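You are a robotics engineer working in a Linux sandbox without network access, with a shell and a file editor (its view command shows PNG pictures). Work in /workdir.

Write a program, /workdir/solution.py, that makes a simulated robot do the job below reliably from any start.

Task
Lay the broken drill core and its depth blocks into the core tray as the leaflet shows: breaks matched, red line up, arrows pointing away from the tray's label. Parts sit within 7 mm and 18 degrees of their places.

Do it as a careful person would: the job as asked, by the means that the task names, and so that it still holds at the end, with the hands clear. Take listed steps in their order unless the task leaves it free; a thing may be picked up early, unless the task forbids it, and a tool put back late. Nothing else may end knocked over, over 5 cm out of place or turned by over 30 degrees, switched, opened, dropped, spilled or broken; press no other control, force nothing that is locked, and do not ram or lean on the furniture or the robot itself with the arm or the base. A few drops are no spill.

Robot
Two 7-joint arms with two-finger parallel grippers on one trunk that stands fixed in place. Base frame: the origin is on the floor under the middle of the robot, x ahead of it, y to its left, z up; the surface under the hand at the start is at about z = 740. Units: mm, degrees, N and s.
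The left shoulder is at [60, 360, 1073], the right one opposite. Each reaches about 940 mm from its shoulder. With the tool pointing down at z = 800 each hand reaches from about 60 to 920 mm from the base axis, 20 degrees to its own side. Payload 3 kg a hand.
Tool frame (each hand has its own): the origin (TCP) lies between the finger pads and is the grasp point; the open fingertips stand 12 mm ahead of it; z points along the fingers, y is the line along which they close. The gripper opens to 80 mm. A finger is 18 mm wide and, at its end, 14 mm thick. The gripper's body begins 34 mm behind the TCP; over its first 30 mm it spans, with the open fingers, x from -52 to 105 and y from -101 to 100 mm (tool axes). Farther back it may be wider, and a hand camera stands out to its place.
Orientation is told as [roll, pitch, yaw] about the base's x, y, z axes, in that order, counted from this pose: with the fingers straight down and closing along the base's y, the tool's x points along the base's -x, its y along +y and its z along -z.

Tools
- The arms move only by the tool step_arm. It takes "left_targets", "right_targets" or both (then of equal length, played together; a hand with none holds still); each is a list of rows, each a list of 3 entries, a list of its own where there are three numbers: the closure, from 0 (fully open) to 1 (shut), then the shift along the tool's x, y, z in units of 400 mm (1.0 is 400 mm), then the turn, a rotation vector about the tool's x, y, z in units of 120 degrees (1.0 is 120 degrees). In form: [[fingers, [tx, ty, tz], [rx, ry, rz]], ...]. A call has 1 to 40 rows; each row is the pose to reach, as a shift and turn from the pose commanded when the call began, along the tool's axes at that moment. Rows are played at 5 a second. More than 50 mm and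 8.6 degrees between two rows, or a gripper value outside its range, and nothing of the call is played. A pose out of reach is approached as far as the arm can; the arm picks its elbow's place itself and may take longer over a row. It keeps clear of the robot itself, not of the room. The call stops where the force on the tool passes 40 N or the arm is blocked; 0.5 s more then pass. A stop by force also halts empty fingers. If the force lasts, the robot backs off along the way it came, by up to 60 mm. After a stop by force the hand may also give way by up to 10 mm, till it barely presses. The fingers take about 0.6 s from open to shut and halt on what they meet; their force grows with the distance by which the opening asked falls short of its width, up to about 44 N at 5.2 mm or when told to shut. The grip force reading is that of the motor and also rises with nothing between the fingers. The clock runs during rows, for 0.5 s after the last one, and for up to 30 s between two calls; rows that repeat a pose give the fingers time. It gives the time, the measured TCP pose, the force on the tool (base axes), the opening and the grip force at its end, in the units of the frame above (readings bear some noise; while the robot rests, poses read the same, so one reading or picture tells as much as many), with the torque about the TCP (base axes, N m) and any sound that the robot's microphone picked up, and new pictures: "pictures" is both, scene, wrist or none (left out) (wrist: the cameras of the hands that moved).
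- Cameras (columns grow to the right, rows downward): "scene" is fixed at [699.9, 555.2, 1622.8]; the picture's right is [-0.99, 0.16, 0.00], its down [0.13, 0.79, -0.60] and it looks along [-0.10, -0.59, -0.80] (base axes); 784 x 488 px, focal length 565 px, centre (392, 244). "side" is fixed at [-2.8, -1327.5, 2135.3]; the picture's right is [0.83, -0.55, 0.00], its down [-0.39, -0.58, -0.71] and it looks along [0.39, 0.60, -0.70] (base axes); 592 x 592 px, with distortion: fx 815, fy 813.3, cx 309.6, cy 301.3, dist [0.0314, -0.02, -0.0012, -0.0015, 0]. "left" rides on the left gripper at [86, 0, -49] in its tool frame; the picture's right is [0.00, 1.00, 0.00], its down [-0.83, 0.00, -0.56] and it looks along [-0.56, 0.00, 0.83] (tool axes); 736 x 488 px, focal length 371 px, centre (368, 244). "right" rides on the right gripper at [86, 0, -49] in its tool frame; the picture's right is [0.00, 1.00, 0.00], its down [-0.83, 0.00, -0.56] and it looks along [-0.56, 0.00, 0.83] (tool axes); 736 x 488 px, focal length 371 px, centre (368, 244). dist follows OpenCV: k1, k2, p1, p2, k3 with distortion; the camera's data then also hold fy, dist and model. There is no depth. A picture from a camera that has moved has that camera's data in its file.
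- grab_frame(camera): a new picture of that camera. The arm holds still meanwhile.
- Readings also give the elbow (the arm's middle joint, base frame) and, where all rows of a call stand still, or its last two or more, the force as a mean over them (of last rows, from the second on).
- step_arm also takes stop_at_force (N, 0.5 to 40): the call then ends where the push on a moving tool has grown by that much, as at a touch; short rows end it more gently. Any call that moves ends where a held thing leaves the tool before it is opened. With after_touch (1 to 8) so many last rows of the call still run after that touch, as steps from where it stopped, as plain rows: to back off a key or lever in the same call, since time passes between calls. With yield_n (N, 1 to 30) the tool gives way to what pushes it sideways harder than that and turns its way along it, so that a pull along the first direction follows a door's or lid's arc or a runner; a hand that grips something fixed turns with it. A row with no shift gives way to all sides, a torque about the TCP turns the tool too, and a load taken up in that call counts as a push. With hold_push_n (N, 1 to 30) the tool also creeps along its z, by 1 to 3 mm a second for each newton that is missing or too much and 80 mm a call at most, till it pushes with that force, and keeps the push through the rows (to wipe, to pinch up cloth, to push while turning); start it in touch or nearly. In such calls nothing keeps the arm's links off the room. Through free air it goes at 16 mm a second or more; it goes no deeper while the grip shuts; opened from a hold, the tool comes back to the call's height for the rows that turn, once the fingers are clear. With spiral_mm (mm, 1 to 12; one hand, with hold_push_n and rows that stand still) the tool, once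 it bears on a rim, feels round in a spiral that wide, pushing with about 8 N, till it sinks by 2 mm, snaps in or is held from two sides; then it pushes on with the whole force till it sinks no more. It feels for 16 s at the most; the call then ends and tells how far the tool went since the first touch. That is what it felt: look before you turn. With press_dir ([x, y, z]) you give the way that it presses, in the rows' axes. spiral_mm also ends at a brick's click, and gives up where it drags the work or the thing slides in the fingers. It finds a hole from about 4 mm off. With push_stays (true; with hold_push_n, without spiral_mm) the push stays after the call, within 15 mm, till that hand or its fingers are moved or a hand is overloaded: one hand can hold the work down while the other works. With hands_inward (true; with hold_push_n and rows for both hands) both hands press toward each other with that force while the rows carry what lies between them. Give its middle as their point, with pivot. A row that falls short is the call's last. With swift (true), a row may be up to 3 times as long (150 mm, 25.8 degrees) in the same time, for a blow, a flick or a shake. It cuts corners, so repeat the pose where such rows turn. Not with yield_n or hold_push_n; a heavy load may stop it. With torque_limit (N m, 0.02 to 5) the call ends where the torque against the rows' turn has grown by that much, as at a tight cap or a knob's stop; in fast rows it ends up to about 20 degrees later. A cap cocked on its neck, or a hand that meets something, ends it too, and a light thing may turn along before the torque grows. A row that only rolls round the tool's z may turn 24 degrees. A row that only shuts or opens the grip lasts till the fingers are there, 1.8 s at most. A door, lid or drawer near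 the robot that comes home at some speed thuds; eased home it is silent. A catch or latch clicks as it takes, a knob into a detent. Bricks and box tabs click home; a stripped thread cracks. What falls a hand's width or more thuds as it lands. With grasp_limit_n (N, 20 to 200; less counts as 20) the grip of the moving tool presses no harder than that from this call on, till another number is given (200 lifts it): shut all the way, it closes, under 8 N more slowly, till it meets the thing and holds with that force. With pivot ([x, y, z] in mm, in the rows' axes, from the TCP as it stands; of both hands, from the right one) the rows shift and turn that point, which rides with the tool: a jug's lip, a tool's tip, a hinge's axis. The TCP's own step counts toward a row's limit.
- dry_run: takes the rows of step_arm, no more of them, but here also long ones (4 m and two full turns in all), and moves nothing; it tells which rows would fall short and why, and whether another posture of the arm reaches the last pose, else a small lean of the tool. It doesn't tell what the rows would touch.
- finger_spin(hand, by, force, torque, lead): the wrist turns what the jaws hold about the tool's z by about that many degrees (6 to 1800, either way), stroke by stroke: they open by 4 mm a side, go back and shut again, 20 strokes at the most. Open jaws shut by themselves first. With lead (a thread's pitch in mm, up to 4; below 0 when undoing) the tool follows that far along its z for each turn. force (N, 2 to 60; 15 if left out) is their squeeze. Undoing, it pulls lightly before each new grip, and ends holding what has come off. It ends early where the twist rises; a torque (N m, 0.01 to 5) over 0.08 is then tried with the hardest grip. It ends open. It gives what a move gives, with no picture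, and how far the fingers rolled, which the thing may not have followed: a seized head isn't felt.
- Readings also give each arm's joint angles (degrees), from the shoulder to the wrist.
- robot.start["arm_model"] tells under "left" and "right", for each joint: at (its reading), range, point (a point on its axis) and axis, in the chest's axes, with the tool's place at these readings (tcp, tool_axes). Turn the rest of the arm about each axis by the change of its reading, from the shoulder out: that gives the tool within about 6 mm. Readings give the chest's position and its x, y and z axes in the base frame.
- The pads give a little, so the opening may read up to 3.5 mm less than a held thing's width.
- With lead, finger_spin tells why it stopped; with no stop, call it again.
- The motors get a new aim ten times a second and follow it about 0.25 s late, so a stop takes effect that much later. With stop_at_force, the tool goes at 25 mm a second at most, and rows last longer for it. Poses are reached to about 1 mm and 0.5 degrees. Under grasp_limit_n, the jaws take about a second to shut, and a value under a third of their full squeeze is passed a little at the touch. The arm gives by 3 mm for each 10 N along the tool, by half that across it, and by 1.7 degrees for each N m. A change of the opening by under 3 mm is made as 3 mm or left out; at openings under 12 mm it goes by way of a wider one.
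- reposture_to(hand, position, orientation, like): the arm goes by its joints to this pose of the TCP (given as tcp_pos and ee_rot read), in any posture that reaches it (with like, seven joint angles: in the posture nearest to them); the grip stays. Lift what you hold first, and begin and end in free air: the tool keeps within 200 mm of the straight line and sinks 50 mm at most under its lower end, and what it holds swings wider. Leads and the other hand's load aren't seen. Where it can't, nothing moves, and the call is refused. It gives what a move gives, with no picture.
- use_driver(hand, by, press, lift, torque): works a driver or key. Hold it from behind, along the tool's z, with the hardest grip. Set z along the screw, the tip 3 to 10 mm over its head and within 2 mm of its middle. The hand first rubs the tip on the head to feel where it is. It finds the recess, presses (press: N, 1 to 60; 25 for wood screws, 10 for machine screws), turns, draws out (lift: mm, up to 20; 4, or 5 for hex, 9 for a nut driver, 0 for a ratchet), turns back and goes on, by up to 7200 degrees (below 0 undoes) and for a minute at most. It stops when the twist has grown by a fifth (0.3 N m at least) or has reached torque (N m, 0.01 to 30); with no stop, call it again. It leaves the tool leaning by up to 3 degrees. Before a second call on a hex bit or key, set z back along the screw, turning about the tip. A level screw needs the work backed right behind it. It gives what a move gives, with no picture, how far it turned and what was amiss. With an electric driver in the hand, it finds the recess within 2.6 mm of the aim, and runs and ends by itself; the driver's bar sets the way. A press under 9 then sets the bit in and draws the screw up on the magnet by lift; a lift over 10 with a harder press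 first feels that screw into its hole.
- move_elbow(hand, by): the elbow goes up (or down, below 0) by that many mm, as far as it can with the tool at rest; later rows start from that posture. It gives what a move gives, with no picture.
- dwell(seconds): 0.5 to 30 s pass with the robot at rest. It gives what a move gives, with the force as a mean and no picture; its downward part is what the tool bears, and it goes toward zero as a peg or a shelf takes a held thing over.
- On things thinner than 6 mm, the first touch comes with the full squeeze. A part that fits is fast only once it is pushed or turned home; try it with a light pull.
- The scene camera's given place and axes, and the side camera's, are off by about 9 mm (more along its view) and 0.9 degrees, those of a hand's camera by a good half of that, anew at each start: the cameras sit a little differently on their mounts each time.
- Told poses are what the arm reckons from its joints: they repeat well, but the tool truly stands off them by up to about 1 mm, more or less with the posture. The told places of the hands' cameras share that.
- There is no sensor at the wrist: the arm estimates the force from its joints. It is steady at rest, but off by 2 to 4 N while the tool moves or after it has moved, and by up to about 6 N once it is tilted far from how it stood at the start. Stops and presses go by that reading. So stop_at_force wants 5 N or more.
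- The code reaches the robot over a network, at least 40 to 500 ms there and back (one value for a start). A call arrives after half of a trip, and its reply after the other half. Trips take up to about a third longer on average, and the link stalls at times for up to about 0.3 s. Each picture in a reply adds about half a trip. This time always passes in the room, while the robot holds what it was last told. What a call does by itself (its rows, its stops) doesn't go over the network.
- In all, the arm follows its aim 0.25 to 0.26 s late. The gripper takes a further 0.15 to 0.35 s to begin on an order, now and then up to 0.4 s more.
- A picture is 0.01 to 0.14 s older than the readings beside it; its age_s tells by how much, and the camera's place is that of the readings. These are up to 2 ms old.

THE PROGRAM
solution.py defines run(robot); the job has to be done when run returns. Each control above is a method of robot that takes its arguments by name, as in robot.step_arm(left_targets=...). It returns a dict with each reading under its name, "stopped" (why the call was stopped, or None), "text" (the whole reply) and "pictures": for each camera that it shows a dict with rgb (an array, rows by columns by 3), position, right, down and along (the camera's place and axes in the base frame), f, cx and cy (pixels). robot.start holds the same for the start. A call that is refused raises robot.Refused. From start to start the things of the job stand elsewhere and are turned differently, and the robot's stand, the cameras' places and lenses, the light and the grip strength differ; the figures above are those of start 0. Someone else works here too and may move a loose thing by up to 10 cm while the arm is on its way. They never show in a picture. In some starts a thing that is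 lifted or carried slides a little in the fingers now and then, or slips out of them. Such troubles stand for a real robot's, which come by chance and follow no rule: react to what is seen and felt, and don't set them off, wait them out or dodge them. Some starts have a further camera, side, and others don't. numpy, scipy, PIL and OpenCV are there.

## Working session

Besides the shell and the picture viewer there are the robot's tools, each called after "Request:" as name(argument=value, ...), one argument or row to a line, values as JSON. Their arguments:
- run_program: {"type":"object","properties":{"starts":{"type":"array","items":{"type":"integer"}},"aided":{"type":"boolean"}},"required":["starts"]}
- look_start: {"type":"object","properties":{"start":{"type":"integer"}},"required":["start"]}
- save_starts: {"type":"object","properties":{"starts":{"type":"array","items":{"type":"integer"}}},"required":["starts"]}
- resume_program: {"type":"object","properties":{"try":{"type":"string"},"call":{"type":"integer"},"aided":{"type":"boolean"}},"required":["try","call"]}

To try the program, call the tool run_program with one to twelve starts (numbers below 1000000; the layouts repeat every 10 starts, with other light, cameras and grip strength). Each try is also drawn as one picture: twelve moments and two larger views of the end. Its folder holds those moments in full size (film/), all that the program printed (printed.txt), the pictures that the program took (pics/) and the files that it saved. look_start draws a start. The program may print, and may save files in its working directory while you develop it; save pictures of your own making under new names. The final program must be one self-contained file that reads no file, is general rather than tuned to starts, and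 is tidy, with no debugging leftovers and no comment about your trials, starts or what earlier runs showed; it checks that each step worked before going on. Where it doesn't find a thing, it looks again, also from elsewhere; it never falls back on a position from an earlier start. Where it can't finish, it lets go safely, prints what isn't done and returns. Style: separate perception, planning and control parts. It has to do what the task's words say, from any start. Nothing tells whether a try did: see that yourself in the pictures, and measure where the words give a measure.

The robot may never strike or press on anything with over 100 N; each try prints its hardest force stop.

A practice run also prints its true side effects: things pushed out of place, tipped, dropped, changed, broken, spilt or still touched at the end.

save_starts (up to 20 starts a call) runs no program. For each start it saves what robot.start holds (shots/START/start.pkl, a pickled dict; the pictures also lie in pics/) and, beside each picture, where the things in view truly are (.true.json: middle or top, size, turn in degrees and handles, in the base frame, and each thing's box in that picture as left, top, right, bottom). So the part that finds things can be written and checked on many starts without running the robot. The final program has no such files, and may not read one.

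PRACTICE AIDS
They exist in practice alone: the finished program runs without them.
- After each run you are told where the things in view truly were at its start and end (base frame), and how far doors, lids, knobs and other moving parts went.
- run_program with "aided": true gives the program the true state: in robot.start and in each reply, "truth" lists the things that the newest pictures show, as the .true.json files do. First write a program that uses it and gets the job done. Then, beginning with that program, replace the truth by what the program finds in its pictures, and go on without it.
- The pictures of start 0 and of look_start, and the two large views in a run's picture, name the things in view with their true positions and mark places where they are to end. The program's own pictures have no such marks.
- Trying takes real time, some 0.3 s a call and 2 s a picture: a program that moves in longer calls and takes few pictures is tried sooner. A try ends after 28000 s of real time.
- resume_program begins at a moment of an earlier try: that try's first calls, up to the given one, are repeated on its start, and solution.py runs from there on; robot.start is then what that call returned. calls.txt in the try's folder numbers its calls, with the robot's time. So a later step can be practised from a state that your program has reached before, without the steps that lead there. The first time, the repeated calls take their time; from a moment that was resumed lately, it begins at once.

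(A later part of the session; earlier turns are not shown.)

```bash
cd /workdir && cat src/e_plan.py
```

```text
# ======================================================================================
# Planning
# ======================================================================================

HOVER, LOW_HOVER, SPARE_OPENING, SKEW_OPENING, STROKE = 55.0, 25.0, 8.0, 52.0, 34.0

# Poses of the tool in a part's frame. kind is the function that lists them.
Grasps = namedtuple("Grasps", "kind tools openings costs")

# One hold of a part, which is let go at end, raised by lift; or one stroke that rolls it toward end.
Move = namedtuple("Move", "cost part side kind grasp opening end lift", defaults=[None] * 7)
NO_MOVE = Move(np.inf)


def arm_joints(side, tools):
    """Where the wrist and the raised elbow are for these tool poses, and the way from the tool's axis to the wrist."""
    axes, shoulder = tools[:, :3, 2], SHOULDERS[side]
    behind, elbows = tools[:, :3, 3] - WRIST_BEHIND * axes, shoulder
    leftward = unit(np.cross(Z, behind - shoulder))
    for _ in range(2):
        hinges = np.cross(axes, elbows - behind)
        aside = unit(np.cross(hinges * np.sign(dot(hinges, leftward))[:, None] + 50 * leftward, axes))
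        wrists = behind + WRIST_ASIDE * aside
        span, outward = norm(wrists - shoulder)[:, None], unit(wrists - shoulder)
        along = (span ** 2 + UPPER_ARM ** 2 - FOREARM ** 2) / (2 * span)
        up = np.sqrt(np.maximum(UPPER_ARM ** 2 - along ** 2, 0)) * unit(Z - outward * outward[:, 2:])
        elbows = shoulder + along * outward + up
    return wrists, elbows, aside


def twists_of(side, tools, aside):
    """How far the arm's last joint is turned from the middle of its range."""
    return wrapped(bearing(aside, tools[:, :3, 0], tools[:, :3, 1]) + 45 * SIDES[side])


def posture_costs(side, tools):
    """How awkward these tool poses are for the arm; infinite where it can't take them."""
    wrists, elbows, aside = arm_joints(side, tools)
    slack = UPPER_ARM + FOREARM - norm(wrists - SHOULDERS[side])
    twist = np.abs(twists_of(side, tools, aside))
    bend, tilt = bearing(elbows - wrists, -tools[:, :3, 2], aside), tilt_of(tools @ FINGERS_DOWN)
    strains = np.maximum([tilt / 25, np.maximum((25 - slack) / 12, 0) ** 1.5, (twist - 130) / 14, (20 - bend) / 12], 0)
    off_trunk = (slack < 470) & (tools[:, 0, 3] > np.interp(tools[:, 2, 3], (900, 1000), (400, 280)))
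    in_range = (slack > 6) & (twist < 156) & (bend > -10) & (bend < 155) & (tilt < 56)
    return np.where(off_trunk & in_range, np.square(strains).sum(axis=0), np.inf)


def split(side, tool):
    """A tool pose as position, lean and yaw, with the yaw counted within the range of the arm's last joint."""
    lean = unit(np.cross(tool[:3, 2], Z)) * tilt_of(tool @ FINGERS_DOWN)
    yaw = angles_of(moved(tool, turn=-lean) @ FINGERS_DOWN)[0]
    outward = tool[:3, 3] - SHOULDERS[side]
    twist = twists_of(side, tool[None], arm_joints(side, tool[None])[2])[0]
    rough_yaw = np.degrees(np.arctan2(outward[1], outward[0])) - 45 * SIDES[side] + twist
    return np.r_[tool[:3, 3], lean[:2], rough_yaw + wrapped(yaw - rough_yaw)]


def path_through(side, tools, stride=30.0):
    """Tool poses in short steps from the first of the given ones through the others."""
    path = [tools[0]]
    for start, end in itertools.pairwise(split(side, tool) for tool in tools):
        count = int(np.ceil(max(norm((end - start)[:3]) / stride, norm((end - start)[3:]) / 7.0)))
        path += [moved(tool_pose(step[:3], step[5]), turn=np.r_[step[3:5], 0])
                 for step in np.linspace(start, end, count + 1)[1:]]


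def above(tools, height):
    """Tool poses drawn upward in the plane of the pads, so that open fingers slip past what is between them."""
    closing = tools[..., :3, 1]
    return moved(tools, height * unit(Z - closing * closing[..., 2:]))


def pad_depth(pitch):
    """How far a pad reaches below the TCP when the tool is pitched."""
    return PAD_AHEAD * np.cos(np.radians(pitch)) + PAD_HALF_WIDTH * abs(np.sin(np.radians(pitch)))


def some_of(grasps, chosen):
    return Grasps(grasps.kind, *(values[chosen] for values in grasps[1:]))


def grasps_from(kind, shape, holds):
    """Each hold is a frame on the part, how far the pads reach past it, the tool's pitch, the opening and a cost."""
    tools = np.array([frame @ pose((0, 0, pad_depth(pitch) - bite), 0, pitch) for frame, bite, pitch, _, _ in holds])
    tools = (tools[:, None] @ [FINGERS_DOWN, pose(yaw=180) @ FINGERS_DOWN]).reshape(-1, 4, 4)
    behind = dot(tools[:, :3, 2], tools[:, :3, 3]) - (tools[:, :3, 2] @ shape.corners.T).min(axis=1)
    return some_of(Grasps(kind, tools, *np.repeat([hold[3:] for hold in holds], 2, axis=0).T), behind < PALM_BEHIND - 1)


@functools.cache
def square_grasps(part):
    """The tool's poses in a part's frame in which the pads lie flat on the part."""
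    if isinstance(shape := part.shape, Core):
        return grasps_from(square_grasps, shape, [
            (pose((x, 0, 0), roll=roll), bite, pitch, 2 * Core.RADIUS + SPARE_OPENING, cost + (x / 11) ** 2)
            for x in (0, -12, 12, -24, 24) if abs(x) < shape.length / 2 - 12
            for roll in np.arange(-180, 180, 4.5) for pitch in range(-50, 51, 10)
            for bite, cost in ((9.0, 0.0), (4.8, 0.4), (2.8, 1.5 + abs(pitch) / 10))])
    return grasps_from(square_grasps, shape, [
        (pose(z * Z, yaw, quarter), bite, pitch, 2 * half_width + SPARE_OPENING, cost + z / 4)
        for yaw, half_width in ((0, shape.high[1]), (90, shape.high[0]))
        for quarter, z in ((0, 0), (180, 0), (90, 0), (-90, 0), (90, 9), (-90, 9)) for pitch in range(-50, 51, 5)
        for bite, cost in ((6.0, 0.0), (0.0, 0.4), (-8.5, 1.5)) if quarter == 0 or bite >= 0])


def contact_lengths(core, level, tools):
    """For each tool pose, how long a stretch of a core both pads close on. Its slanted ends don't count."""
    (x_low, _, z_low), (x_high, _, z_high), _ = FINGER_BOXES[0]
    start, end = core.prisms[0].ends + np.abs(core.prisms[0].slopes) * (Core.RADIUS, -Core.RADIUS)
    flanks = apply(level, grid(np.arange(start, end), (Core.RADIUS, -Core.RADIUS), [0]).reshape(-1, 3))
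    x, _, z = apply(inverse(tools), flanks).T
    return ((x_low < x) & (x < x_high) & (z_low < z) & (z < z_high)).reshape(-1, 2, len(tools)).sum(axis=0).min(axis=0)


def skew_grasps(part):
    """Grasps aslant across a part as it lies, or by a core's ends. They serve to bring it out of an awkward spot."""
    shape, (_, slope, roll) = part.shape, angles_of(part.pose)
    if isinstance(shape, Core):
        level = pose(roll=-roll)
        ways = [(90, 0, 9.0, 0), (90, 0, 1.0, 1), (0, 0, -2.0, 8)]
        ways += [(skew, x, bite, abs(skew) / 18 + abs(x) / 10)
                 for skew in (22, -22, 33, -33) for x in range(-24, 25, 8) for bite in (6.0, 11.0)]
    else:
        level = pose(pitch=slope, roll=roll).T
        ways = [(skew, 0, bite, 12 * (1 - np.abs(level @ pose(yaw=skew))[:, 1].max()) - bite / 4)
                for skew in range(0, 180, 15) for bite in (6.0, 1.0, -4.0)]
    _, tools, _, costs = grasps_from(skew_grasps, shape, [
        (level @ pose(yaw=skew, roll=lean) @ pose(x * X), bite, pitch, WIDE_OPEN, cost + abs(lean) / 10)
        for skew, x, bite, cost in ways for lean in range(-12, 13, 4) for pitch in range(-50, 51, 5)])
    if isinstance(shape, Core):
        aslant = np.abs(tools[:, 0, 1] * norm(tools[:, 1:3, 1])) > 0.28
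        contacts = contact_lengths(shape, level, tools[aslant])
        costs[aslant] += np.where(contacts >= 12, 40 / contacts.clip(1), np.inf)
    gaps = np.concatenate([shape.distance(apply(some, HAND.fingers(WIDE_OPEN)), 20).min(axis=1)
                           for some in np.array_split(tools, 40)])
    openings = np.clip(WIDE_OPEN - 2 * (gaps - 6), SKEW_OPENING, WIDE_OPEN)
    return some_of(Grasps(skew_grasps, tools, openings, costs), gaps > 2.5)


def touches(part):
    """The tool's poses in which one fingertip of the open hand lies on top of a core."""
    tools, costs = [], []
    for yaw, lean, pitch in itertools.product(range(0, 360, 15), (18, 12, -12, -18), range(-40, 41, 10)):
        tool = pose(yaw=yaw, roll=lean) @ tool_pose((0, 0, 0), 0, pitch)
        for finger in np.split(apply(tool, HAND_CORNERS.fingers(WIDE_OPEN)), 2):
            tip = finger[finger[:, 2] < finger[:, 2].min() + 0.1].mean(axis=0)
            for x in (0, 8, -8, 15, -15):
                tools.append(moved(tool, (x, 0, Core.RADIUS) - tip))
                costs.append((x / 10) ** 2)
    tools = pose(roll=-angles_of(part.pose)[2]) @ tools
    return Grasps(touches, tools, np.full(len(tools), WIDE_OPEN), np.array(costs))


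def rolled(frame, distance):
    """A core's pose once it has rolled along the table, toward its right if the distance is above 0."""
    return moved(frame @ pose(roll=np.degrees(distance / Core.RADIUS)), distance * np.cross(frame[:3, 0], Z))


def squared(move):
    """A move as it is once the jaws have turned a core that lay aslant between them."""
    up, closing = move.part.pose[2, :3], move.grasp[:3, 1]
    turn = moved(pose(), turn=up * np.degrees(np.arctan(closing[0] / (closing @ np.cross(up, X)))))
    return move._replace(grasp=turn @ move.grasp, end=move.end @ turn.T, opening=2 * Core.RADIUS + SPARE_OPENING)


def short_of(rest, start, shape):
    """The pose in which a part is let go for a rest. One hold can't make a quarter turn, so it tips the last bit."""
    axis = np.cross(rest[2, :3], start[2, :3])
    end = rest @ moved(pose(), turn=-15 * axis * (norm(axis) > 0.95))
    return moved(end, (apply(rest, shape.corners)[:, 2].min() - apply(end, shape.corners)[:, 2].min()) * Z)


class Planner:
    """Chooses moves and paths that keep the hand clear of all that the scene holds."""
    REGRASP, CLUTTER_RADIUS = 12.0, 10.0

    def __init__(self, scene):
        self.scene = scene
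        self.mishaps = {side: [] for side in SIDES}

    def room(self, points, without=None, limit=16.0):
        """For each row of points, their least distance from the table and from all that is on it."""
        columns = np.ascontiguousarray(np.moveaxis(points, -1, 0))
        lows, highs = columns.min(axis=2).T - limit, columns.max(axis=2).T + limit
        room = np.minimum(lows[:, 2] - self.scene.height, 0) + limit
        for thing in self.scene.solids(without):
            corners = apply(thing.pose, thing.shape.corners)
            near = ((lows < corners.max(axis=0)) & (highs > corners.min(axis=0))).all(axis=1)
            if near.any():
                room[near] = np.minimum(room[near], thing.distance(points[near], limit).min(axis=1))
        near = self.scene.clutter.query((lows + highs) / 2, distance_upper_bound=400)[0] < norm(highs - lows) / 2
        distances = self.scene.clutter.query(points[near], distance_upper_bound=limit + self.CLUTTER_RADIUS)[0]
        room[near] = np.minimum(room[near], distances.min(axis=1) - self.CLUTTER_RADIUS)
        return room

    def finger_room(self, tools, openings, without=None, hand=HAND):
        return self.room(apply(tools, hand.fingers(openings)), without)

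    def arm_room(self, side, tools, without=None, hand=HAND):
        """The room around the hand's body, the wrist and the forearm."""
        wrists, elbows, aside = arm_joints(side, tools)
        across, forearm = np.cross(tools[:, :3, 2], aside), unit(elbows - wrists)
        balls = [tools[:, :3, 3] - behind * tools[:, :3, 2] for behind in (140, 190, 240)]
        balls += [wrists + 50 * sign * across + back * forearm for sign in (-1, 0, 1) for back in (0, 70, 140)]
        return np.minimum(self.room(apply(tools, hand.body), without), self.room(np.stack(balls, 1), without, 71) - 55)

    def reach_costs(self, side, tools):
        """The cost of gripping or letting go at these tool poses, were there room all round."""
        costs = np.full(len(tools), np.inf)
        upright = (tools[:, 2, 2] < -0.55) & (np.abs(tools[:, 2, 1]) < 0.4)
        costs[upright] = posture_costs(side, tools[upright])
        return costs + sum(5 * alike(tools, mishap, 15, 12) for mishap in self.mishaps[side])

    def room_costs(self, side, part, tools, openings, most_lift, hand=HAND):
        """The cost of tight room at these tool poses, and how far each has to be raised to clear the fingers."""
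        lifts, costs = np.zeros(len(tools)), np.full(len(tools), np.inf)
        fingers = self.finger_room(tools, openings, part, hand)
        if (wide := openings >= SKEW_OPENING).any():
            fingers[wide] = np.minimum(fingers[wide], self.finger_room(tools[wide], 0.6 * openings[wide], part, hand))
        while (tight := (fingers < 0.8) & (lifts + 1.0 - fingers <= most_lift)).any():
            lifts[tight] += 1.0 - fingers[tight]
            fingers[tight] = self.finger_room(moved(tools[tight], lifts[tight, None] * Z), openings[tight], part, hand)
        clear = fingers >= 0.8
        if clear.any():
            tools = moved(tools[clear], lifts[clear, None] * Z)
            approach = np.concatenate([tools, above(tools, HOVER / 2), above(tools, HOVER), moved(tools, HOVER * Z)])
            body = self.arm_room(side, approach, part, hand).reshape(4, -1).min(axis=0)
            costs[clear] = np.where(body > 2, 5 * np.exp(-body / 3) + (lifts[clear] / 2.5) ** 2, np.inf)
        return costs, lifts

    def best_move(self, part, start, ends, bound=np.inf, grasps=None, sides=SIDES):
        """The best way to take a part in a single hold from a pose to any of some (pose, extra cost) pairs.

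        The cheapest grasps are checked first with the hand's corners, and then with its whole skin.
        """
        grasps, best = grasps or square_grasps(part), Move(bound)
        options = {}
        for side in sides:
            costs = grasps.costs + self.reach_costs(side, start @ grasps.tools)
            options[side] = some_of(grasps._replace(costs=costs), costs < bound)
        for (end, extra), side in itertools.product(ends, sides):
            kind, tools, openings, floor = some_of(options[side], options[side].costs + extra < best.cost)
            picks, puts = start @ tools, end @ tools
            floor = floor + extra + self.reach_costs(side, puts)
            costs, lifts, checks = floor.copy(), np.zeros(len(floor)), np.zeros(len(floor), int)
            while costs.min(initial=np.inf) < best.cost:
                first = costs.argmin()
                if checks[first] == 2:
                    best = Move(costs[first], part, side, kind, tools[first], openings[first], end, lifts[first])
                    break
                hand, count = ((HAND_CORNERS, 100), (HAND, 6))[checks[first]]
                due = np.flatnonzero((checks == checks[first]) & (costs < best.cost))
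                due = due[np.argsort(costs[due])[:count]]
                checks[due] += 1
                costs[due] = floor[due] + self.room_costs(side, part, picks[due], openings[due], 0, hand)[0]
                due = due[costs[due] < best.cost]
                more, lifts[due] = self.room_costs(side, part, puts[due], openings[due], 6, hand)
                costs[due] += more
        return best if best.side else NO_MOVE

    def goals(self, part, rolls=(0, -4.5, 4.5)):
        """The poses in which a part may be let go at its place; a core rights itself from a slight roll."""
        return [(place @ pose(roll=roll), (roll / 2.5) ** 2) for place in self.scene.places(part)
                for roll in (rolls if isinstance(part.shape, Core) else [0])]

    def free_spots(self, part):
        """Places on the bare table with much room around them, near the robot's middle."""
        points = GROUND + self.scene.height * Z
        bare = self.scene.bare.copy()
        for thing in self.scene.solids():
            bare[thing.distance(points + 10 * Z, 8) < 6] = thing is part and not self.scene.floor_under(part.pose)
        space = ndimage.distance_transform_edt(ndimage.binary_closing(bare)) * CELL
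        farthest = np.max([norm((points - shoulder)[..., :2]) for shoulder in SHOULDERS.values()], axis=0)
        worth = (space > 30) * (np.minimum(space, 70) - np.maximum(farthest - 760, 0) / 8)
        return [points[cell] for cell in itertools.islice(peaks_of(worth, 0, 50), 8)]

    def rests(self, part, attitudes, in_tray=True):
        """Free poses, each with a cost, in which a part can be set down to be taken anew; the cheapest first."""
        rests = [(pose(spot, yaw) @ rest, 2 + 0.3 * rank + 1.5 * abs(np.sin(np.radians(yaw))) + tilt_of(rest) / 2)
                 for rank, spot in enumerate(self.free_spots(part)) for rest in attitudes for yaw in range(0, 360, 45)]
        if in_tray and any(tilt_of(rest) < 1 for rest in attitudes):
            rests += [(self.scene.tray.pose @ pose((x, y, part.place[2, 3]), yaw), 0.0)
                      for x in range(-90, 91, 45) for y in (-TRAY_PITCH, 0) if y < part.place[1, 3] for yaw in (0, 180)]
        skins = apply(np.reshape([rest for rest, _ in rests], (-1, 4, 4)), part.shape.skin)
        free = self.room(skins + 2 * Z, part) > 0.5
        for other in self.scene.known_parts(part):
            free &= other.distance(skins, 20).min(axis=1) > 18
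        return sorted(itertools.compress(rests, free), key=lambda pair: pair[1])

    def move_on(self, part):
        """The move that takes a part to its place, or else to a rest from which that is easier."""
        goals = self.goals(part)
        best, found = self.best_move(part, part.pose, goals), 0
        if best.cost < self.REGRASP + 4:
            return best
        attitudes = [rest for rest in part.shape.rests_near(part.pose) if tilt_of(rest) < tilt_of(part.pose) + 9]
        for rest, extra in self.rests(part, attitudes):
            bound = best.cost - self.REGRASP
            if bound <= extra or found == 5:
                break
            move = self.best_move(part, part.pose, [(short_of(rest, part.pose, part.shape), extra)], bound)
            if move.side:
                own, *others = part.shape.rests_near(rest)
                righter = [(short_of(rest @ inverse(own) @ other, rest, part.shape), self.REGRASP + tilt_of(other) / 3)
                           for other in others if tilt_of(other) < tilt_of(rest) - 9]
                onward = self.best_move(part, rest, goals + righter, bound - move.cost)
                if onward.side:
                    best, found = move._replace(cost=move.cost + onward.cost + self.REGRASP), found + 1
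        return best

    def move_aside(self, part):
        """A move that takes a part, much as it lies, to a free spot of the table."""
        def to_table(grasps, attitude):
            rests = [(rest, extra) for rest, extra in self.rests(part, [attitude], False)
                     if norm((rest - part.pose)[:2, 3]) > 150]
            return self.best_move(part, part.pose, rests if self.can_take(part, part.pose, grasps) else [], grasps=grasps)

        attitude = part.shape.rests_near(part.pose)[0]
        if (move := to_table(square_grasps(part), attitude)).side:
            return move
        if isinstance(part.shape, Block):
            attitude = pose((0, 0, 0), 0, *angles_of(part.pose)[1:])
            attitude[2, 3] = -apply(attitude, part.shape.corners)[:, 2].min()
        return to_table(skew_grasps(part), attitude)

    def roll_on(self, part, most_tilt):
        """A stroke that rolls a core over the table toward where it can be taken, and lies upright enough."""
        best = NO_MOVE
        if isinstance(part.shape, Block) or self.scene.floor_under(part.pose) or abs(part.pose[2, 0]) > 0.05:
            return best
        for sign in (1, -1):
            ends = np.array([rolled(part.pose, sign * count * STROKE / 2) for count in range(1, 7)])
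            free = np.minimum.accumulate(self.room(apply(ends, part.shape.skin) + 4 * Z, part)) > 2
            end = next((end for end in ends[free & (tilt_of(ends) <= most_tilt)] if self.can_take(part, end)), None)
            if end is not None and self.scene.gap_to_edge(end) > min(self.scene.gap_to_edge(part.pose) - 12, 90):
                way = (end - part.pose)[:3, 3]
                move = self.best_move(part, part.pose, [(moved(part.pose, 0.75 * STROKE * unit(way)), norm(way))],
                                      best.cost, touches(part))
                best = move if move.side else best
        return best

    def can_take(self, part, frame, grasps=None):
        return bool(self.best_move(part, frame, [(frame, 0.0)], 30, grasps).side)

    def next_move(self, part):
        """The next move toward laying a part. It may be that of another part, which is in the way."""
        def loose_within(frame, distance):
            gaps = {other: other.distance(apply(frame, part.shape.skin), 100).min()
                    for other in self.scene.known_parts(part) if self.scene.misfit(other)[0] > 12}
            return sorted((other for other in gaps if gaps[other] < distance), key=gaps.get)

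        def moves():
            yield from map(self.move_aside, loose_within(place, 15))
            if loose_within(place, -3):
                return
            if tilt_of(part.pose) > 45:
                yield self.roll_on(part, 30)
            if self.can_take(part, part.pose):
                yield self.move_on(part)
                if self.scene.gap_to_things(part, apply(part.pose, part.shape.skin), 30) == 30:
                    return
            yield self.move_aside(part)
            yield from map(self.move_aside, loose_within(part.pose, 60))
            yield self.roll_on(part, 180)

        place = self.scene.places(part)[0]
        return next((move for move in moves() if move.side), NO_MOVE)

    def refined(self, move):
        """Much the same move, fitted to the pose that its part is now known to have."""
        grasps = move.kind(move.part)
        ends = self.goals(move.part) if self.scene.misfit(move.part, move.end)[0] < 1 else [(move.end, 0.0)]
        return self.best_move(move.part, move.part.pose, ends, move.cost + 8,
                              some_of(grasps, alike(grasps.tools, move.grasp, 15, 20)), [move.side])

    def release(self, move, ends):
        """The move, its part already held, led to the best of some (pose, extra cost) pairs."""
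        if not ends:
            return NO_MOVE
        tools = np.array([end for end, _ in ends]) @ move.grasp
        costs, lifts = self.room_costs(move.side, move.part, tools, np.full(len(ends), move.opening), 8)
        costs += self.reach_costs(move.side, tools).clip(max=60) + [extra for _, extra in ends]
        best = costs.argmin()
        return move._replace(cost=costs[best], end=ends[best][0], lift=lifts[best]) if costs[best] < np.inf else NO_MOVE

    def hover_at(self, frame):
        """How high a part is held above a pose that it leaves or is bound for."""
        return HOVER if self.scene.floor_under(frame) else LOW_HOVER

    def entry(self, part, end):
        """The shift along the tray at which a part comes down clear of its neighbours."""
        shifts = np.arange(-10, 24, 0.5)[:, None] * self.scene.tray.pose[:3, 0]
        slices = np.concatenate([part.shape.corners * (share, 1, 1) for share in np.linspace(0, 1, 15)])
        room = self.room(apply(end, slices) + 8 * Z + shifts[:, None], part, 3.5)
        return shifts[np.argmax(room - 0.02 * norm(shifts))]

    def view_of(self, point, distance):
        """The arm and the tool pose that best show a point from above; None for both where there is none."""
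        aim = CAMERA_PLACE + distance * CAMERA_AIM
        yaws, pitches = grid((0, -35, 35), (15, 0, -15, -30)).reshape(-1, 2).T
        tools = np.array([tool_pose(point, yaw, pitch) @ pose(-aim) for yaw, pitch in zip(yaws, pitches)])
        best = np.inf, None, None
        for side in SIDES:
            clear = np.minimum(self.arm_room(side, tools), self.finger_room(tools, WIDE_OPEN)) > 15
            costs = posture_costs(side, tools) + np.abs(yaws) / 50 - pitches / 12 - SIDES[side] * point[1] / 200
            if clear.any() and costs[clear].min() < best[0]:
                best = costs[clear].min(), side, tools[clear][costs[clear].argmin()]
        return best[1:]

    def route(self, side, start, goal, opening, load=None):
        """A clear path between two tool poses, or None.

        load is a held part's points in the tool's frame. It is kept low near the table's edge, or away from it.
        """
        def via(tool, pull):
            level = tool[2, 3] if load is None else max(start[2, 3], goal[2, 3])
            return moved(tool, (level + rise - tool[2, 3]) * Z + pull * unit((SHOULDERS[side] - tool[:3, 3]) * [1, 1, 0]))

        def exposure(tool):
            return max(1 - self.scene.gap_to_edge(tool) / 130, 0) * (tool[2, 3] - self.scene.height) / 25

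        best, least = None, np.inf
        stride, pulls = (30, (0, 60, 160, 260)) if load is None else (20, (0, 60, -90, 160, 260))
        ways = itertools.product((0, 25, 45, 80, 150), pulls, pulls)
        for cost, rise, first, last in sorted((np.abs(way) @ (2, 1, 1) / 30, *way) for way in ways):
            if cost < least:
                path = path_through(side, [start, via(start, first), via(goal, last), goal], stride)
                cost += 30 * np.isinf(posture_costs(side, path[1:-1])).sum()
                cost += 0 if load is None else sum(map(exposure, path))
            if cost < least:
                rooms = [self.arm_room(side, path, hand=ROUGH_HAND), self.finger_room(path, opening, hand=ROUGH_HAND)]
                room = np.min(rooms if load is None else rooms + [self.room(apply(path, load))], axis=0)
                cost += np.sum(((14 - room[1:-1]).clip(0) / 4) ** 4)
                if cost < least and room.min() > min(1.5, room[0] - 1):
                    best, least = path, cost
        return best
```

```bash
cd /workdir && cat src/f_control.py src/debug.py src/chaos.py mk.sh lg.sh
```

```text
# ======================================================================================
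# Control
# ======================================================================================

class Arm:
    """One arm with its gripper and its camera."""
    ROWS_A_CALL = 22

    def __init__(self, robot, side):
        self.robot, self.side, self.camera = robot, side, Camera()
        self.home = tool_pose(np.multiply(HOME_PLACE, (1, SIDES[side], 1)))
        self.opening = WIDE_OPEN
        self.read(robot.start)

    def read(self, reply):
        roll, pitch, yaw = reply[f"{self.side}_ee_rot"]
        self.pose = pose(reply[f"{self.side}_tcp_pos"], yaw, pitch, roll) @ FINGERS_DOWN
        self.gap, self.elbow = reply[f"{self.side}_finger_gap"], reply[f"{self.side}_elbow"]

    @property
    def holding(self):
        return self.opening == 0 and self.gap > 10

    def play(self, tools, **options):
        """Plays tool poses as the rows of one call, and tells whether it ran to its end."""
        rows = [[float(1 - self.opening / WIDE_OPEN), (step[:3, 3] / 400).tolist(), (turn_of(step) / 120).tolist()]
                for step in inverse(self.pose) @ [*tools, tools[-1]]]
        reply = self.robot.step_arm(**{f"{self.side}_targets": rows}, **options)
        self.read(reply)
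        return not reply["stopped"]

    def follow(self, path, **options):
        """Moves along a path of tool poses, and tells whether the tool came to rest at the last one."""
        for tools in np.array_split(path, np.ceil(len(path) / self.ROWS_A_CALL)):
            leeway = 3 + norm((tools[-1] - self.pose)[:3, 3]) / 100
            if not (self.play(tools, **options) and alike(self.pose, tools[-1], 1.3, 0.8)):
                self.play([self.pose] * 3)
            if not alike(self.pose, tools[-1], leeway, leeway / 2):
                return False
        return True

    def raise_elbow(self):
        """Brings a sagging elbow back up to where the planner takes it to be."""
        sag = arm_joints(self.side, self.pose[None])[1][0, 2] - self.elbow[2]
        if sag > 20:
            with contextlib.suppress(self.robot.Refused):
                self.read(self.robot.move_elbow(hand=self.side, by=float(sag)))

    def unwind(self):
        """At home, undoes whatever twist the joints have taken on, which would cost reach."""
        joints = [float(angle * (1 if i % 2 else SIDES[self.side])) for i, angle in enumerate(HOME_JOINTS)]
        with contextlib.suppress(self.robot.Refused):
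            self.read(self.robot.reposture_to(hand=self.side, position=self.home[:3, 3].tolist(),
                                              orientation=[0.0, 0.0, 0.0], like=joints))

    def move(self, *tools):
        return self.follow(path_through(self.side, [self.pose, *tools]))

    def feel(self, *tools, force=10.0):
        """Like move, but slowly, and only until the tool meets something."""
        return self.follow(path_through(self.side, [self.pose, *tools], 4.5), stop_at_force=force)

    def grip(self, opening):
        self.opening = opening
        self.follow(np.array([self.pose] * 2))

    def look(self):
        reply = self.robot.grab_frame(camera=self.side)
        boxes = apply(self.pose, HAND_CORNERS.fingers(self.gap)).reshape(2, -1, 8, 3)
        covers = [np.concatenate(pair) for finger in boxes for pair in itertools.pairwise(finger)]
        return Picture(reply["pictures"][self.side], self.camera, covers)


class Job:
    """Lays the parts in the leaflet's order."""
    TRIES, SETBACKS, GOOD_FIT, PASSABLE_FIT = 24, 3, (4.0, 10.0), (6.0, 15.0)

    def __init__(self, robot):
        self.arms = {side: Arm(robot, side) for side in SIDES}
        self.scene = Scene()
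        self.planner = Planner(self.scene)
        self.tray_disturbed = False

    def run(self):
        if not any(self.survey(shift) for shift in (0 * X, -40 * X + 60 * Y, -60 * Y - 60 * Z)):
            return
        for part in self.scene.parts:
            self.search(part)
        for _ in range(3):
            turns = []
            while due := [part for part in self.undone() if turns.count(part) < 2]:
                turns.append(due[0])
                self.lay(due[0])
                if self.tray_disturbed:
                    self.inspect()
            self.inspect()
            if not self.undone():
                return

    def undone(self):
        return [part for part in self.scene.parts if not self.sits(part, self.PASSABLE_FIT)]

    def sits(self, part, limits):
        return np.less(self.scene.misfit(part), limits).all()

    def survey(self, shift):
        """Looks the table over from high up and from close by, and maps all that is on it."""
        scene, cameras = self.scene, [arm.camera for arm in self.arms.values()]
        self.arms["right"].move(self.arms["right"].home)
        high = self.tour({side: [tool_pose(shift + (440, y + aside, 1230), 0, -14) for y in ys for aside in (35, -35)]
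                          for side, ys in (("left", [300]), ("right", [-150, -560]))})
        for camera in cameras:
            camera.table_colour = usual_table_colour([view for view in high if view.camera is camera], scene.height)
        if not scene.find_tray(high):
            return False
        low = self.tour({side: self.close_views(side) for side in SIDES})
        if not scene.calibrate(low, cameras):
            return False
        for picture in high + low:
            picture.locate()
            scene.note_bare_table(picture)
        scene.find_outline()
        scene.leaflet = find_leaflet(high[::2] + low, scene.tray.pose)
        scene.find_racks(high[::2] + low)
        scene.find_parts(high[::2] + low)
        scene.find_clutter(zip(high[::2], high[1::2]), high + low)
        return True

    def tour(self, views):
        """Pictures from poses high enough to need no planning, one arm after the other."""
        pictures = []
        for side, tools in views.items():
            arm = self.arms[side]
            for tool in tools:
                arm.move(tool)
                pictures.append(arm.look())
            if arm.move(arm.home):
                arm.unwind()
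        return pictures

    def close_views(self, side):
        """Poses that show an end of the tray from several sides, and then the table beside it."""
        views = [(-85, 130, 160, 85, 0), (-55, 130, 160, 0, -15), (-105, 130, 160, 0, 12), (-85, 150, 160, -85, 0),
                 (0, 320, 220, 0, -6), (-170, 250, 260, 0, 5), (-170, 440, 260, 0, 5)]
        return [tool_pose(self.scene.tray.pose[:3, 3] + (x, y * SIDES[side], z), yaw * SIDES[side], pitch)
                for x, y, z, yaw, pitch in views]

    def travel(self, arm, goal, load=None):
        """Brings a hand to a pose by a clear path, with the other arm out of the way."""
        return all(self.park(other) for other in self.arms.values() if other is not arm) and self.go(arm, goal, load)

    def go(self, arm, goal, load=None):
        path = self.planner.route(arm.side, arm.pose, goal, max(arm.opening, arm.gap), load)
        if arrived := path is not None and arm.follow(path):
            arm.raise_elbow()
        return arrived

    def park(self, arm):
        if not alike(arm.pose, arm.home, 30, 10) and self.go(arm, arm.home):
            arm.unwind()
        return alike(arm.pose, arm.home, 150, 180)

    def look_at(self, point, distance):
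        """A picture of a point, or None where no hand gets there."""
        side, tool = self.planner.view_of(point, distance)
        return self.arms[side].look() if side and self.travel(self.arms[side], tool) else None

    def search(self, part):
        """Looks for a part: closely wherever there is a clue, and then all over the table."""
        scene = self.scene
        spots = [scene.tray.pose[:3, 3] + (x, y, 0) for x, y in
                 ((-130, -440), (-130, -150), (-130, 150), (-130, 440), (0, 0), (110, -350), (110, 380))]
        spots.sort(key=lambda spot: min((norm(spot - clue[:3, 3]) for clue in part.clues), default=0))
        followed = 0
        while part.pose is None and spots:
            if followed < min(len(part.clues), 5):
                picture = self.look_at(np.r_[part.clues[followed][:2, 3], scene.height + 20], 210)
                followed += 1
            else:
                picture = self.look_at(spots.pop(0), 330)
            if picture:
                scene.review(picture)
        return part.pose is not None

    def lay(self, part):
        """Moves a part until it is seen to sit at its place, or no way is left."""
        setbacks = 0
        for _ in range(self.TRIES):
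            if setbacks == self.SETBACKS or not self.search(part) or self.sits(part, self.GOOD_FIT):
                return
            move = self.planner.next_move(part)
            blocked = not move.side
            if move.side and (move := self.approach(move)).side:
                if move.kind is touches:
                    self.roll(move)
                elif (move := self.pick(move)).side:
                    blocked = not self.put(move) and move.part.pose is not None
            if blocked:
                setbacks += 1
                self.inspect()
                if part.pose is not None and (picture := self.look_at(part.pose[:3, 3], 210)):
                    self.scene.review(picture, [part])

    def approach(self, move):
        """Takes a close look at a part from above its grasp, and gives the move as it should then be made."""
        arm, part, expected = self.arms[move.side], move.part, move.part.pose
        arm.opening = move.opening
        if arrived := self.travel(arm, above(expected @ move.grasp, HOVER)):
            self.scene.review(arm.look(), [part])
        else:
            self.park(arm)
        if not arrived or part.pose is None:
            self.planner.mishaps[arm.side].append(expected @ move.grasp)
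        elif alike(part.pose, expected, 12, 15) and not self.sits(part, self.GOOD_FIT):
            return self.planner.refined(move)
        return NO_MOVE

    def roll(self, move):
        """Rolls a core a little way under a fingertip, and looks how it has come to lie."""
        arm, part = self.arms[move.side], move.part
        right = np.cross(part.pose[:3, 0], Z)
        stroke = STROKE * np.sign(right @ (move.end - part.pose)[:3, 3])
        tool = moved(part.pose @ move.grasp, -stroke / 4 * right)
        arm.feel(above(tool, HOVER - 10), moved(tool, 6 * Z), moved(tool, -4 * Z))
        if alike(arm.pose, tool, 6, 3):
            arm.feel(moved(arm.pose, -3 * Z), moved(arm.pose, stroke * right - 3 * Z), force=25.0)
            part.pose = rolled(part.pose, stroke / 2)
        else:
            self.planner.mishaps[arm.side].append(tool)
        arm.move(above(arm.pose, 15), above(arm.pose, HOVER))
        self.scene.review(arm.look(), [part])

    def pick(self, move):
        """Grips and lifts a part, and gives the move to go on with if the part is then in the hand."""
        arm, part, tool = self.arms[move.side], move.part, move.part.pose @ move.grasp
        arm.opening = move.opening
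        if arm.feel(above(tool, HOVER - 10), tool):
            arm.grip(0)
            if not arm.holding or move.kind is square_grasps and abs(arm.gap + SPARE_OPENING - move.opening) > 4:
                arm.grip(move.opening)
        if not arm.holding:
            self.planner.mishaps[arm.side].append(tool)
            arm.move(above(arm.pose, HOVER + tool[2, 3] - arm.pose[2, 3]))
            return NO_MOVE
        if move.kind is skew_grasps and isinstance(part.shape, Core) and arm.gap < 2 * Core.RADIUS + 2:
            move = squared(move)
        arm.move(moved(arm.pose, 12 * Z), moved(arm.pose, self.planner.hover_at(part.pose) * Z))
        return move if self.still_held(arm, part) else NO_MOVE

    def still_held(self, arm, part):
        """Whether a part is in the hand. If it has slipped out, it is to be looked for under the hand."""
        part.clues = [arm.pose] + (part.clues[:1] if part.held else [])
        part.pose, part.held = None, arm.holding
        if not part.held:
            arm.opening = WIDE_OPEN
            self.tray_disturbed |= self.scene.tray.distance(arm.pose[None, :3, 3], 200)[0] < 200
        return part.held

    def put(self, move):
        """Lets the held part go at the move's end, or else at some free spot. Tells whether it got to its end."""
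        arm, part = self.arms[move.side], move.part
        to_place, diverted = self.scene.misfit(part, move.end)[0] < 1, False
        for attempt in range(5):
            hover = moved(move.end @ move.grasp, self.planner.hover_at(move.end) * Z)
            arrived = self.travel(arm, hover, apply(inverse(move.grasp), part.shape.skin))
            picture = arm.look()
            if not self.still_held(arm, part):
                return False
            if move.kind is square_grasps:
                move = move._replace(grasp=self.scene.measure_grasp(picture, part, arm.pose, move.grasp))
            picture.cover(apply(arm.pose @ inverse(move.grasp), 1.1 * part.shape.corners))
            self.scene.check_tray(picture)
            self.scene.review(picture)
            ends = self.planner.goals(part, np.arange(-6, 6.1, 1.5)) if to_place else [(move.end, 0.0)]
            ready = self.planner.release(move, [pair for pair in ends if alike(pair[0], move.end, 15, 30)])
            if arrived and ready.side and self.lower(arm, ready):
                self.let_go(arm, ready)
                return not diverted
            if not self.still_held(arm, part):
                return False
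            self.planner.mishaps[arm.side].append(move.end @ move.grasp)
            if attempt or not ready.side:
                spare = self.planner.release(move, self.planner.rests(part, part.shape.rests_near(move.end), False))
                if spare.side:
                    move, to_place, diverted = spare, False, True
        self.touch_down(arm)
        self.let_go(arm, move)
        return False

    def lower(self, arm, move):
        """Brings the held part down clear of its neighbours, and then up against them."""
        tool = moved(move.end @ move.grasp, max(move.lift, 0.5) * Z)
        entry = moved(tool, self.planner.entry(move.part, move.end) + 2 * Z)
        arm.feel(moved(entry, (self.planner.hover_at(move.end) - 10) * Z), entry, moved(tool, 2 * Z), tool)
        if alike(arm.pose, tool, 4 if move.kind is square_grasps else 10, 3) or alike(arm.pose, entry, 3, 3):
            return True
        arm.move(moved(arm.pose, (HOVER + tool[2, 3] - arm.pose[2, 3]) * Z))
        return False

    def touch_down(self, arm):
        arm.feel(moved(arm.pose, (self.scene.height + PAD_AHEAD - arm.pose[2, 3]) * Z))

    def let_go(self, arm, move):
        """Opens the hand, draws it back and looks how the part has come to lie."""
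        move.part.pose, move.part.held = arm.pose @ inverse(move.grasp), False
        arm.grip(move.opening)
        arm.move(above(arm.pose, 15), above(arm.pose, HOVER))
        self.scene.review(arm.look(), [move.part])

    def inspect(self):
        """Measures all parts in the tray once more from above."""
        for x in (95, -95):
            if picture := self.look_at(apply(self.scene.tray.pose, (x, -10, 20)), 250):
                self.scene.check_tray(picture)
                self.scene.review(picture, [part for part in self.scene.parts
                                            if part.place[0, 3] * x > 0 and self.scene.misfit(part)[0] < 20])

    def finish(self):
        """Sets down whatever is still held, takes the hands clear and tells what isn't done."""
        for part in self.undone():
            print(f"Not done: the {part.name} is not at its place in the tray.")
        for arm in self.arms.values():
            if arm.holding:
                self.touch_down(arm)
                arm.grip(min(arm.gap + SPARE_OPENING, WIDE_OPEN))
                arm.move(above(arm.pose, HOVER))
            self.park(arm)


def run(robot):
    job = Job(robot)
    try:
        job.run()
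    except robot.Refused as refusal:
        print(f"The robot refused a move: {refusal}")
    finally:
        job.finish()


import pickle,time,traceback,copy
np.set_printoptions(precision=1,suppress=True,linewidth=200)
_LOG=open('log.txt','w');_S=dict(clock=0,n=0,job=None,truth={},looks=[],t0=time.time())
def log(*a): print('%3d %5.0f'%(_S['n'],_S['clock']),*a,file=_LOG,flush=True)
def _d(T): return 'None' if T is None else '%s%s'%(T[:3,3],angles_of(T))
def _t(T): return '%s yaw %.0f tilt %.0f lean %.0f'%(T[:3,3],angles_of(T@FINGERS_DOWN)[0],np.degrees(np.arccos(-T[2,2].clip(-1,1))),np.degrees(np.arcsin(T[2,1])))
def _snap(S): return dict(tray=S.tray.pose,racks=[r.pose for r in S.racks],parts=[p.pose for p in S.parts],held=[p.held for p in S.parts])
class _Robot:
    def __init__(s,r): s.r,s.start,s.Refused=r,r.start,r.Refused
    def __getattr__(s,name):
        def call(**k):
            try: o=getattr(s.r,name)(**k)
            except s.Refused as e: log('   REFUSED',name,str(e)[:200]);raise
            _S['n']+=1;_S['clock']=o.get('clock',_S['clock']);_S['last']=o
            if o.get('truth'): _S['truth']={t['name']:t for t in (o['truth']['things'] if isinstance(o['truth'],dict) else o['truth'])}
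            _S.setdefault('all',{}).update(_S['truth'])
            extra=[l for l in o['text'].split('\n') if l and not l.startswith(('clock','left_','right_','chest','left joints','right joints','taken','stops so far','stopped'))]
            if extra or o['stopped']: log('   !',str(o['stopped'])[:90],str(extra)[:200])
            if _S['n']==1100: raise RuntimeError('dev cap on calls')
            return o
        return call
def _wrap(cls,name,after=None,before=None):
    f=getattr(cls,name)
    def g(self,*a,**k):
        b=before(self,*a) if before else None
        t=time.time();r=f(self,*a,**k);_S['dt']=time.time()-t;_S['b']=b
        if after: after(self,r,*a)
        return r
    setattr(cls,name,g)
def _err(part,T):
    t=_S['truth'].get(part.name)
    if t is None or T is None: return ''
    c=apply(T,(part.shape.low+part.shape.high)/2)
    return 'ERR %s %.0f'%(c-t['centre'],wrapped(2*(angles_of(T)[0]-t['yaw']))/2)+(' tilt %s'%t['tilt'] if t.get('tilt') else '')
def _look(a,p):
    o=_S['last'];sh={k:v for k,v in o['pictures'][a.side].items() if k!='rgb'}
    _S['looks'].append(dict(n=_S['n'],side=a.side,tool=a.pose,gap=a.gap,shot=sh,covers=list(p.covers),scene=_snap(_S['job'].scene),truth=_S['truth']))
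_wrap(Arm,'look',_look)
_wrap(Arm,'unwind',lambda a,r:(abs(_S['b'][2])>60 or abs(_S['last'][a.side+'_joint angles'][2])>20) and log('   unwind',a.side,_S['b'],_S['last'][a.side+'_joint angles']),lambda a:_S['last'][a.side+'_joint angles'])
_wrap(Arm,'follow',lambda a,r,path:r or log('   short',a.side,_t(a.pose),'aim',_t(path[-1])))
_wrap(Arm,'grip',lambda a,r,o:log('   grip',a.side[0],round(o),'gap',a.gap,_t(a.pose),'F',np.array(_S['last'][a.side+'_wrist_force'])))
def _survey(j,r,*a):
    S=j.scene;log('survey',r,_d(S.tray.pose),len(S.racks),'racks, leaflet',S.leaflet and (inverse(S.tray.pose)@S.leaflet.pose)[:3,3],'missing',[p.name for p in S.parts if p.pose is None],'%.0fs'%_S['dt'])
    if r: _S['survey']=dict(_snap(S),bare=S.bare.copy(),obst=S.clutter.data,leaflet=S.leaflet and (S.leaflet.shape.prisms[0].ends,S.leaflet.pose))
_wrap(Job,'survey',_survey)
_wrap(Job,'lay',before=lambda j,p:log('LAY',p.name,_d(p.pose)))
_wrap(Job,'search',lambda j,r,p:log('  SEARCHED',p.name,r))
_wrap(Job,'inspect',before=lambda j:log('INSPECT'))
def _move(tag):
    def f(pl,m,*a):
        if not m.side: return log(' ',tag,'NO MOVE')
        if tag=='plan' or m.cost>8: log(' ',tag,m.part.name,m.side,'%.1f'%m.cost,m.kind.__name__[:5],'open %.0f lift %.1f'%(m.opening,m.lift),'GOAL' if pl.scene.misfit(m.part,m.end)[0]<1 else 'REST '+_d(m.end),'%.1fs'%_S['dt'])
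    return f
for _n,_g in(('next_move','plan'),('refined','refined'),('release','release')): _wrap(Planner,_n,_move(_g))
_wrap(Planner,'route',lambda p,r,*a:(r is None or _S['dt']>2) and log('  route',r is not None,'%.1fs'%_S['dt'],_t(a[1]),'->',_t(a[2])))
def _measure(S,r,pic,p):
    near=S.misfit(p)[0]<25
    log('   measure',p.name,('PLACE '+_d(min((inverse(q)@p.pose for q in S.places(p)),key=lambda T:norm(turn_of(T))))) if near else _d(p.pose),_err(p,p.pose),'scores',np.array(_S['scores'])*10)
_wrap(Scene,'measure',_measure,lambda *a:_S.update(scores=[]))
for _n in('fit_lying','best_fit'): _wrap(Scene,_n,lambda S,r,*a:_S.setdefault('scores',[]).append(r.score))
_wrap(Scene,'measure_grasp',lambda S,r,pic,p,tool,g:log('   hold',_d(g@inverse(r)),_err(p,tool@inverse(r))))
_wrap(Scene,'check_tray',lambda S,r,pic:log('   tray',r,_d(S.tray.pose)))
def _review(S,r,*a):
    for p,T in zip(S.parts,_S['rb']):
        if (T is None)!=(p.pose is None): log('   LOST' if p.pose is None else '   FOUND',p.name,_d(p.pose),_err(p,p.pose))
_wrap(Scene,'review',_review,lambda S,*a:_S.update(rb=[p.pose for p in S.parts]))
_wrap(Job,'__init__',lambda j,r,*a:_S.update(job=j))
_run=run
def run(robot):
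    try: _run(_Robot(robot))
    except Exception: log(traceback.format_exc());raise
    finally:
        import resource
        j=_S['job'];log('END real %.0fs cpu %.0fs %d MB'%(time.time()-_S['t0'],time.process_time(),resource.getrusage(0).ru_maxrss/1024),'worst seen',np.max([j.scene.misfit(p) for p in j.scene.parts],axis=0),'true tilt',max([t.get('tilt',0) for t in _S['all'].values()]+[-1]))
        pickle.dump(dict(looks=_S['looks'],survey=_S.get('survey'),end=_snap(j.scene),cams={s:a.camera.__dict__ for s,a in j.arms.items()}),open('state.pkl','wb'))


_rng=np.random.default_rng(int(time.time()*1000)%2**31)
_go=Job.go
def _chaos(self,arm,goal,load=None):
    if load is not None and arm.holding and _rng.random()<CHAOS and _S.setdefault('drops',0)<6:
        path=self.planner.route(arm.side,arm.pose,goal,max(arm.opening,arm.gap),load)
        if path is not None and len(path)>4:
            _S['drops']+=1
            k=_rng.integers(max(1,len(path)-12),len(path)-1)
            if arm.follow(path[:k+1]):
                arm.opening=min(arm.gap+6,80);arm.play(path[k:k+4]);arm.grip(0);log('  CHAOS drop',_t(arm.pose))
            return False
    return _go(self,arm,goal,load)
CHAOS=0.3
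Job.go=_chaos
#!/usr/bin/env bash
cd /workdir; cat src/[a-z]_*.py "$@" > solution.py; python -m pyflakes solution.py 2>/dev/null | head; python -c "import ast;ast.parse(open('solution.py').read())"; wc -l solution.py
#!/usr/bin/env bash
# prints the unusual lines of a run's log
python3 - "$@" <<'P'
import sys,re,glob
for d in sys.argv[1:]:
  for f in sorted(glob.glob(f'/workdir/runs/{d}*/log.txt')):
    print('==',f.split('/')[-2])
    for l in open(f):
        l=l.rstrip();nums=[[float(x) for x in g.split()] for g in re.findall(r'\[([-\d. ]+)\]',l)]
        if ' grip ' in l or 'tray True' in l or ' LAY ' in l or ('SEARCHED' in l and 'True' in l): continue
        if ' hold ' in l and max(map(abs,nums[0]))<2.5 and max(map(abs,nums[1]))<6: continue
        if ' measure ' in l and 'None' not in l:
            ok=max(nums[-1])>5
            if 'PLACE' in l: ok&=max(map(abs,nums[0]))<2.6 and max(map(abs,nums[1]))<5
            if 'ERR' in l: ok&=max(map(abs,nums[2]))<2
            if ok: continue
        if re.search(r' (plan|refined|release) ',l) and 'GOAL' in l and float(re.search(r' ([\d.]+) \w* ?open',l)[1])<12: continue
        print(re.sub(r' +',' ',l).replace(' piece','').replace(' depth block','')[:170])
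P
```

```bash
cd /workdir && cp -r src src_bak3 && ./mk.sh src/debug.py && df -h /workdir | tail -1 && free -m
```

```text
1918 solution.py
/dev/vda        252G  3.6G   78G   5% /
               total        used        free      shared  buff/cache   available
Mem:            3984         354        3366          13         495        3630
Swap:              0           0           0
```

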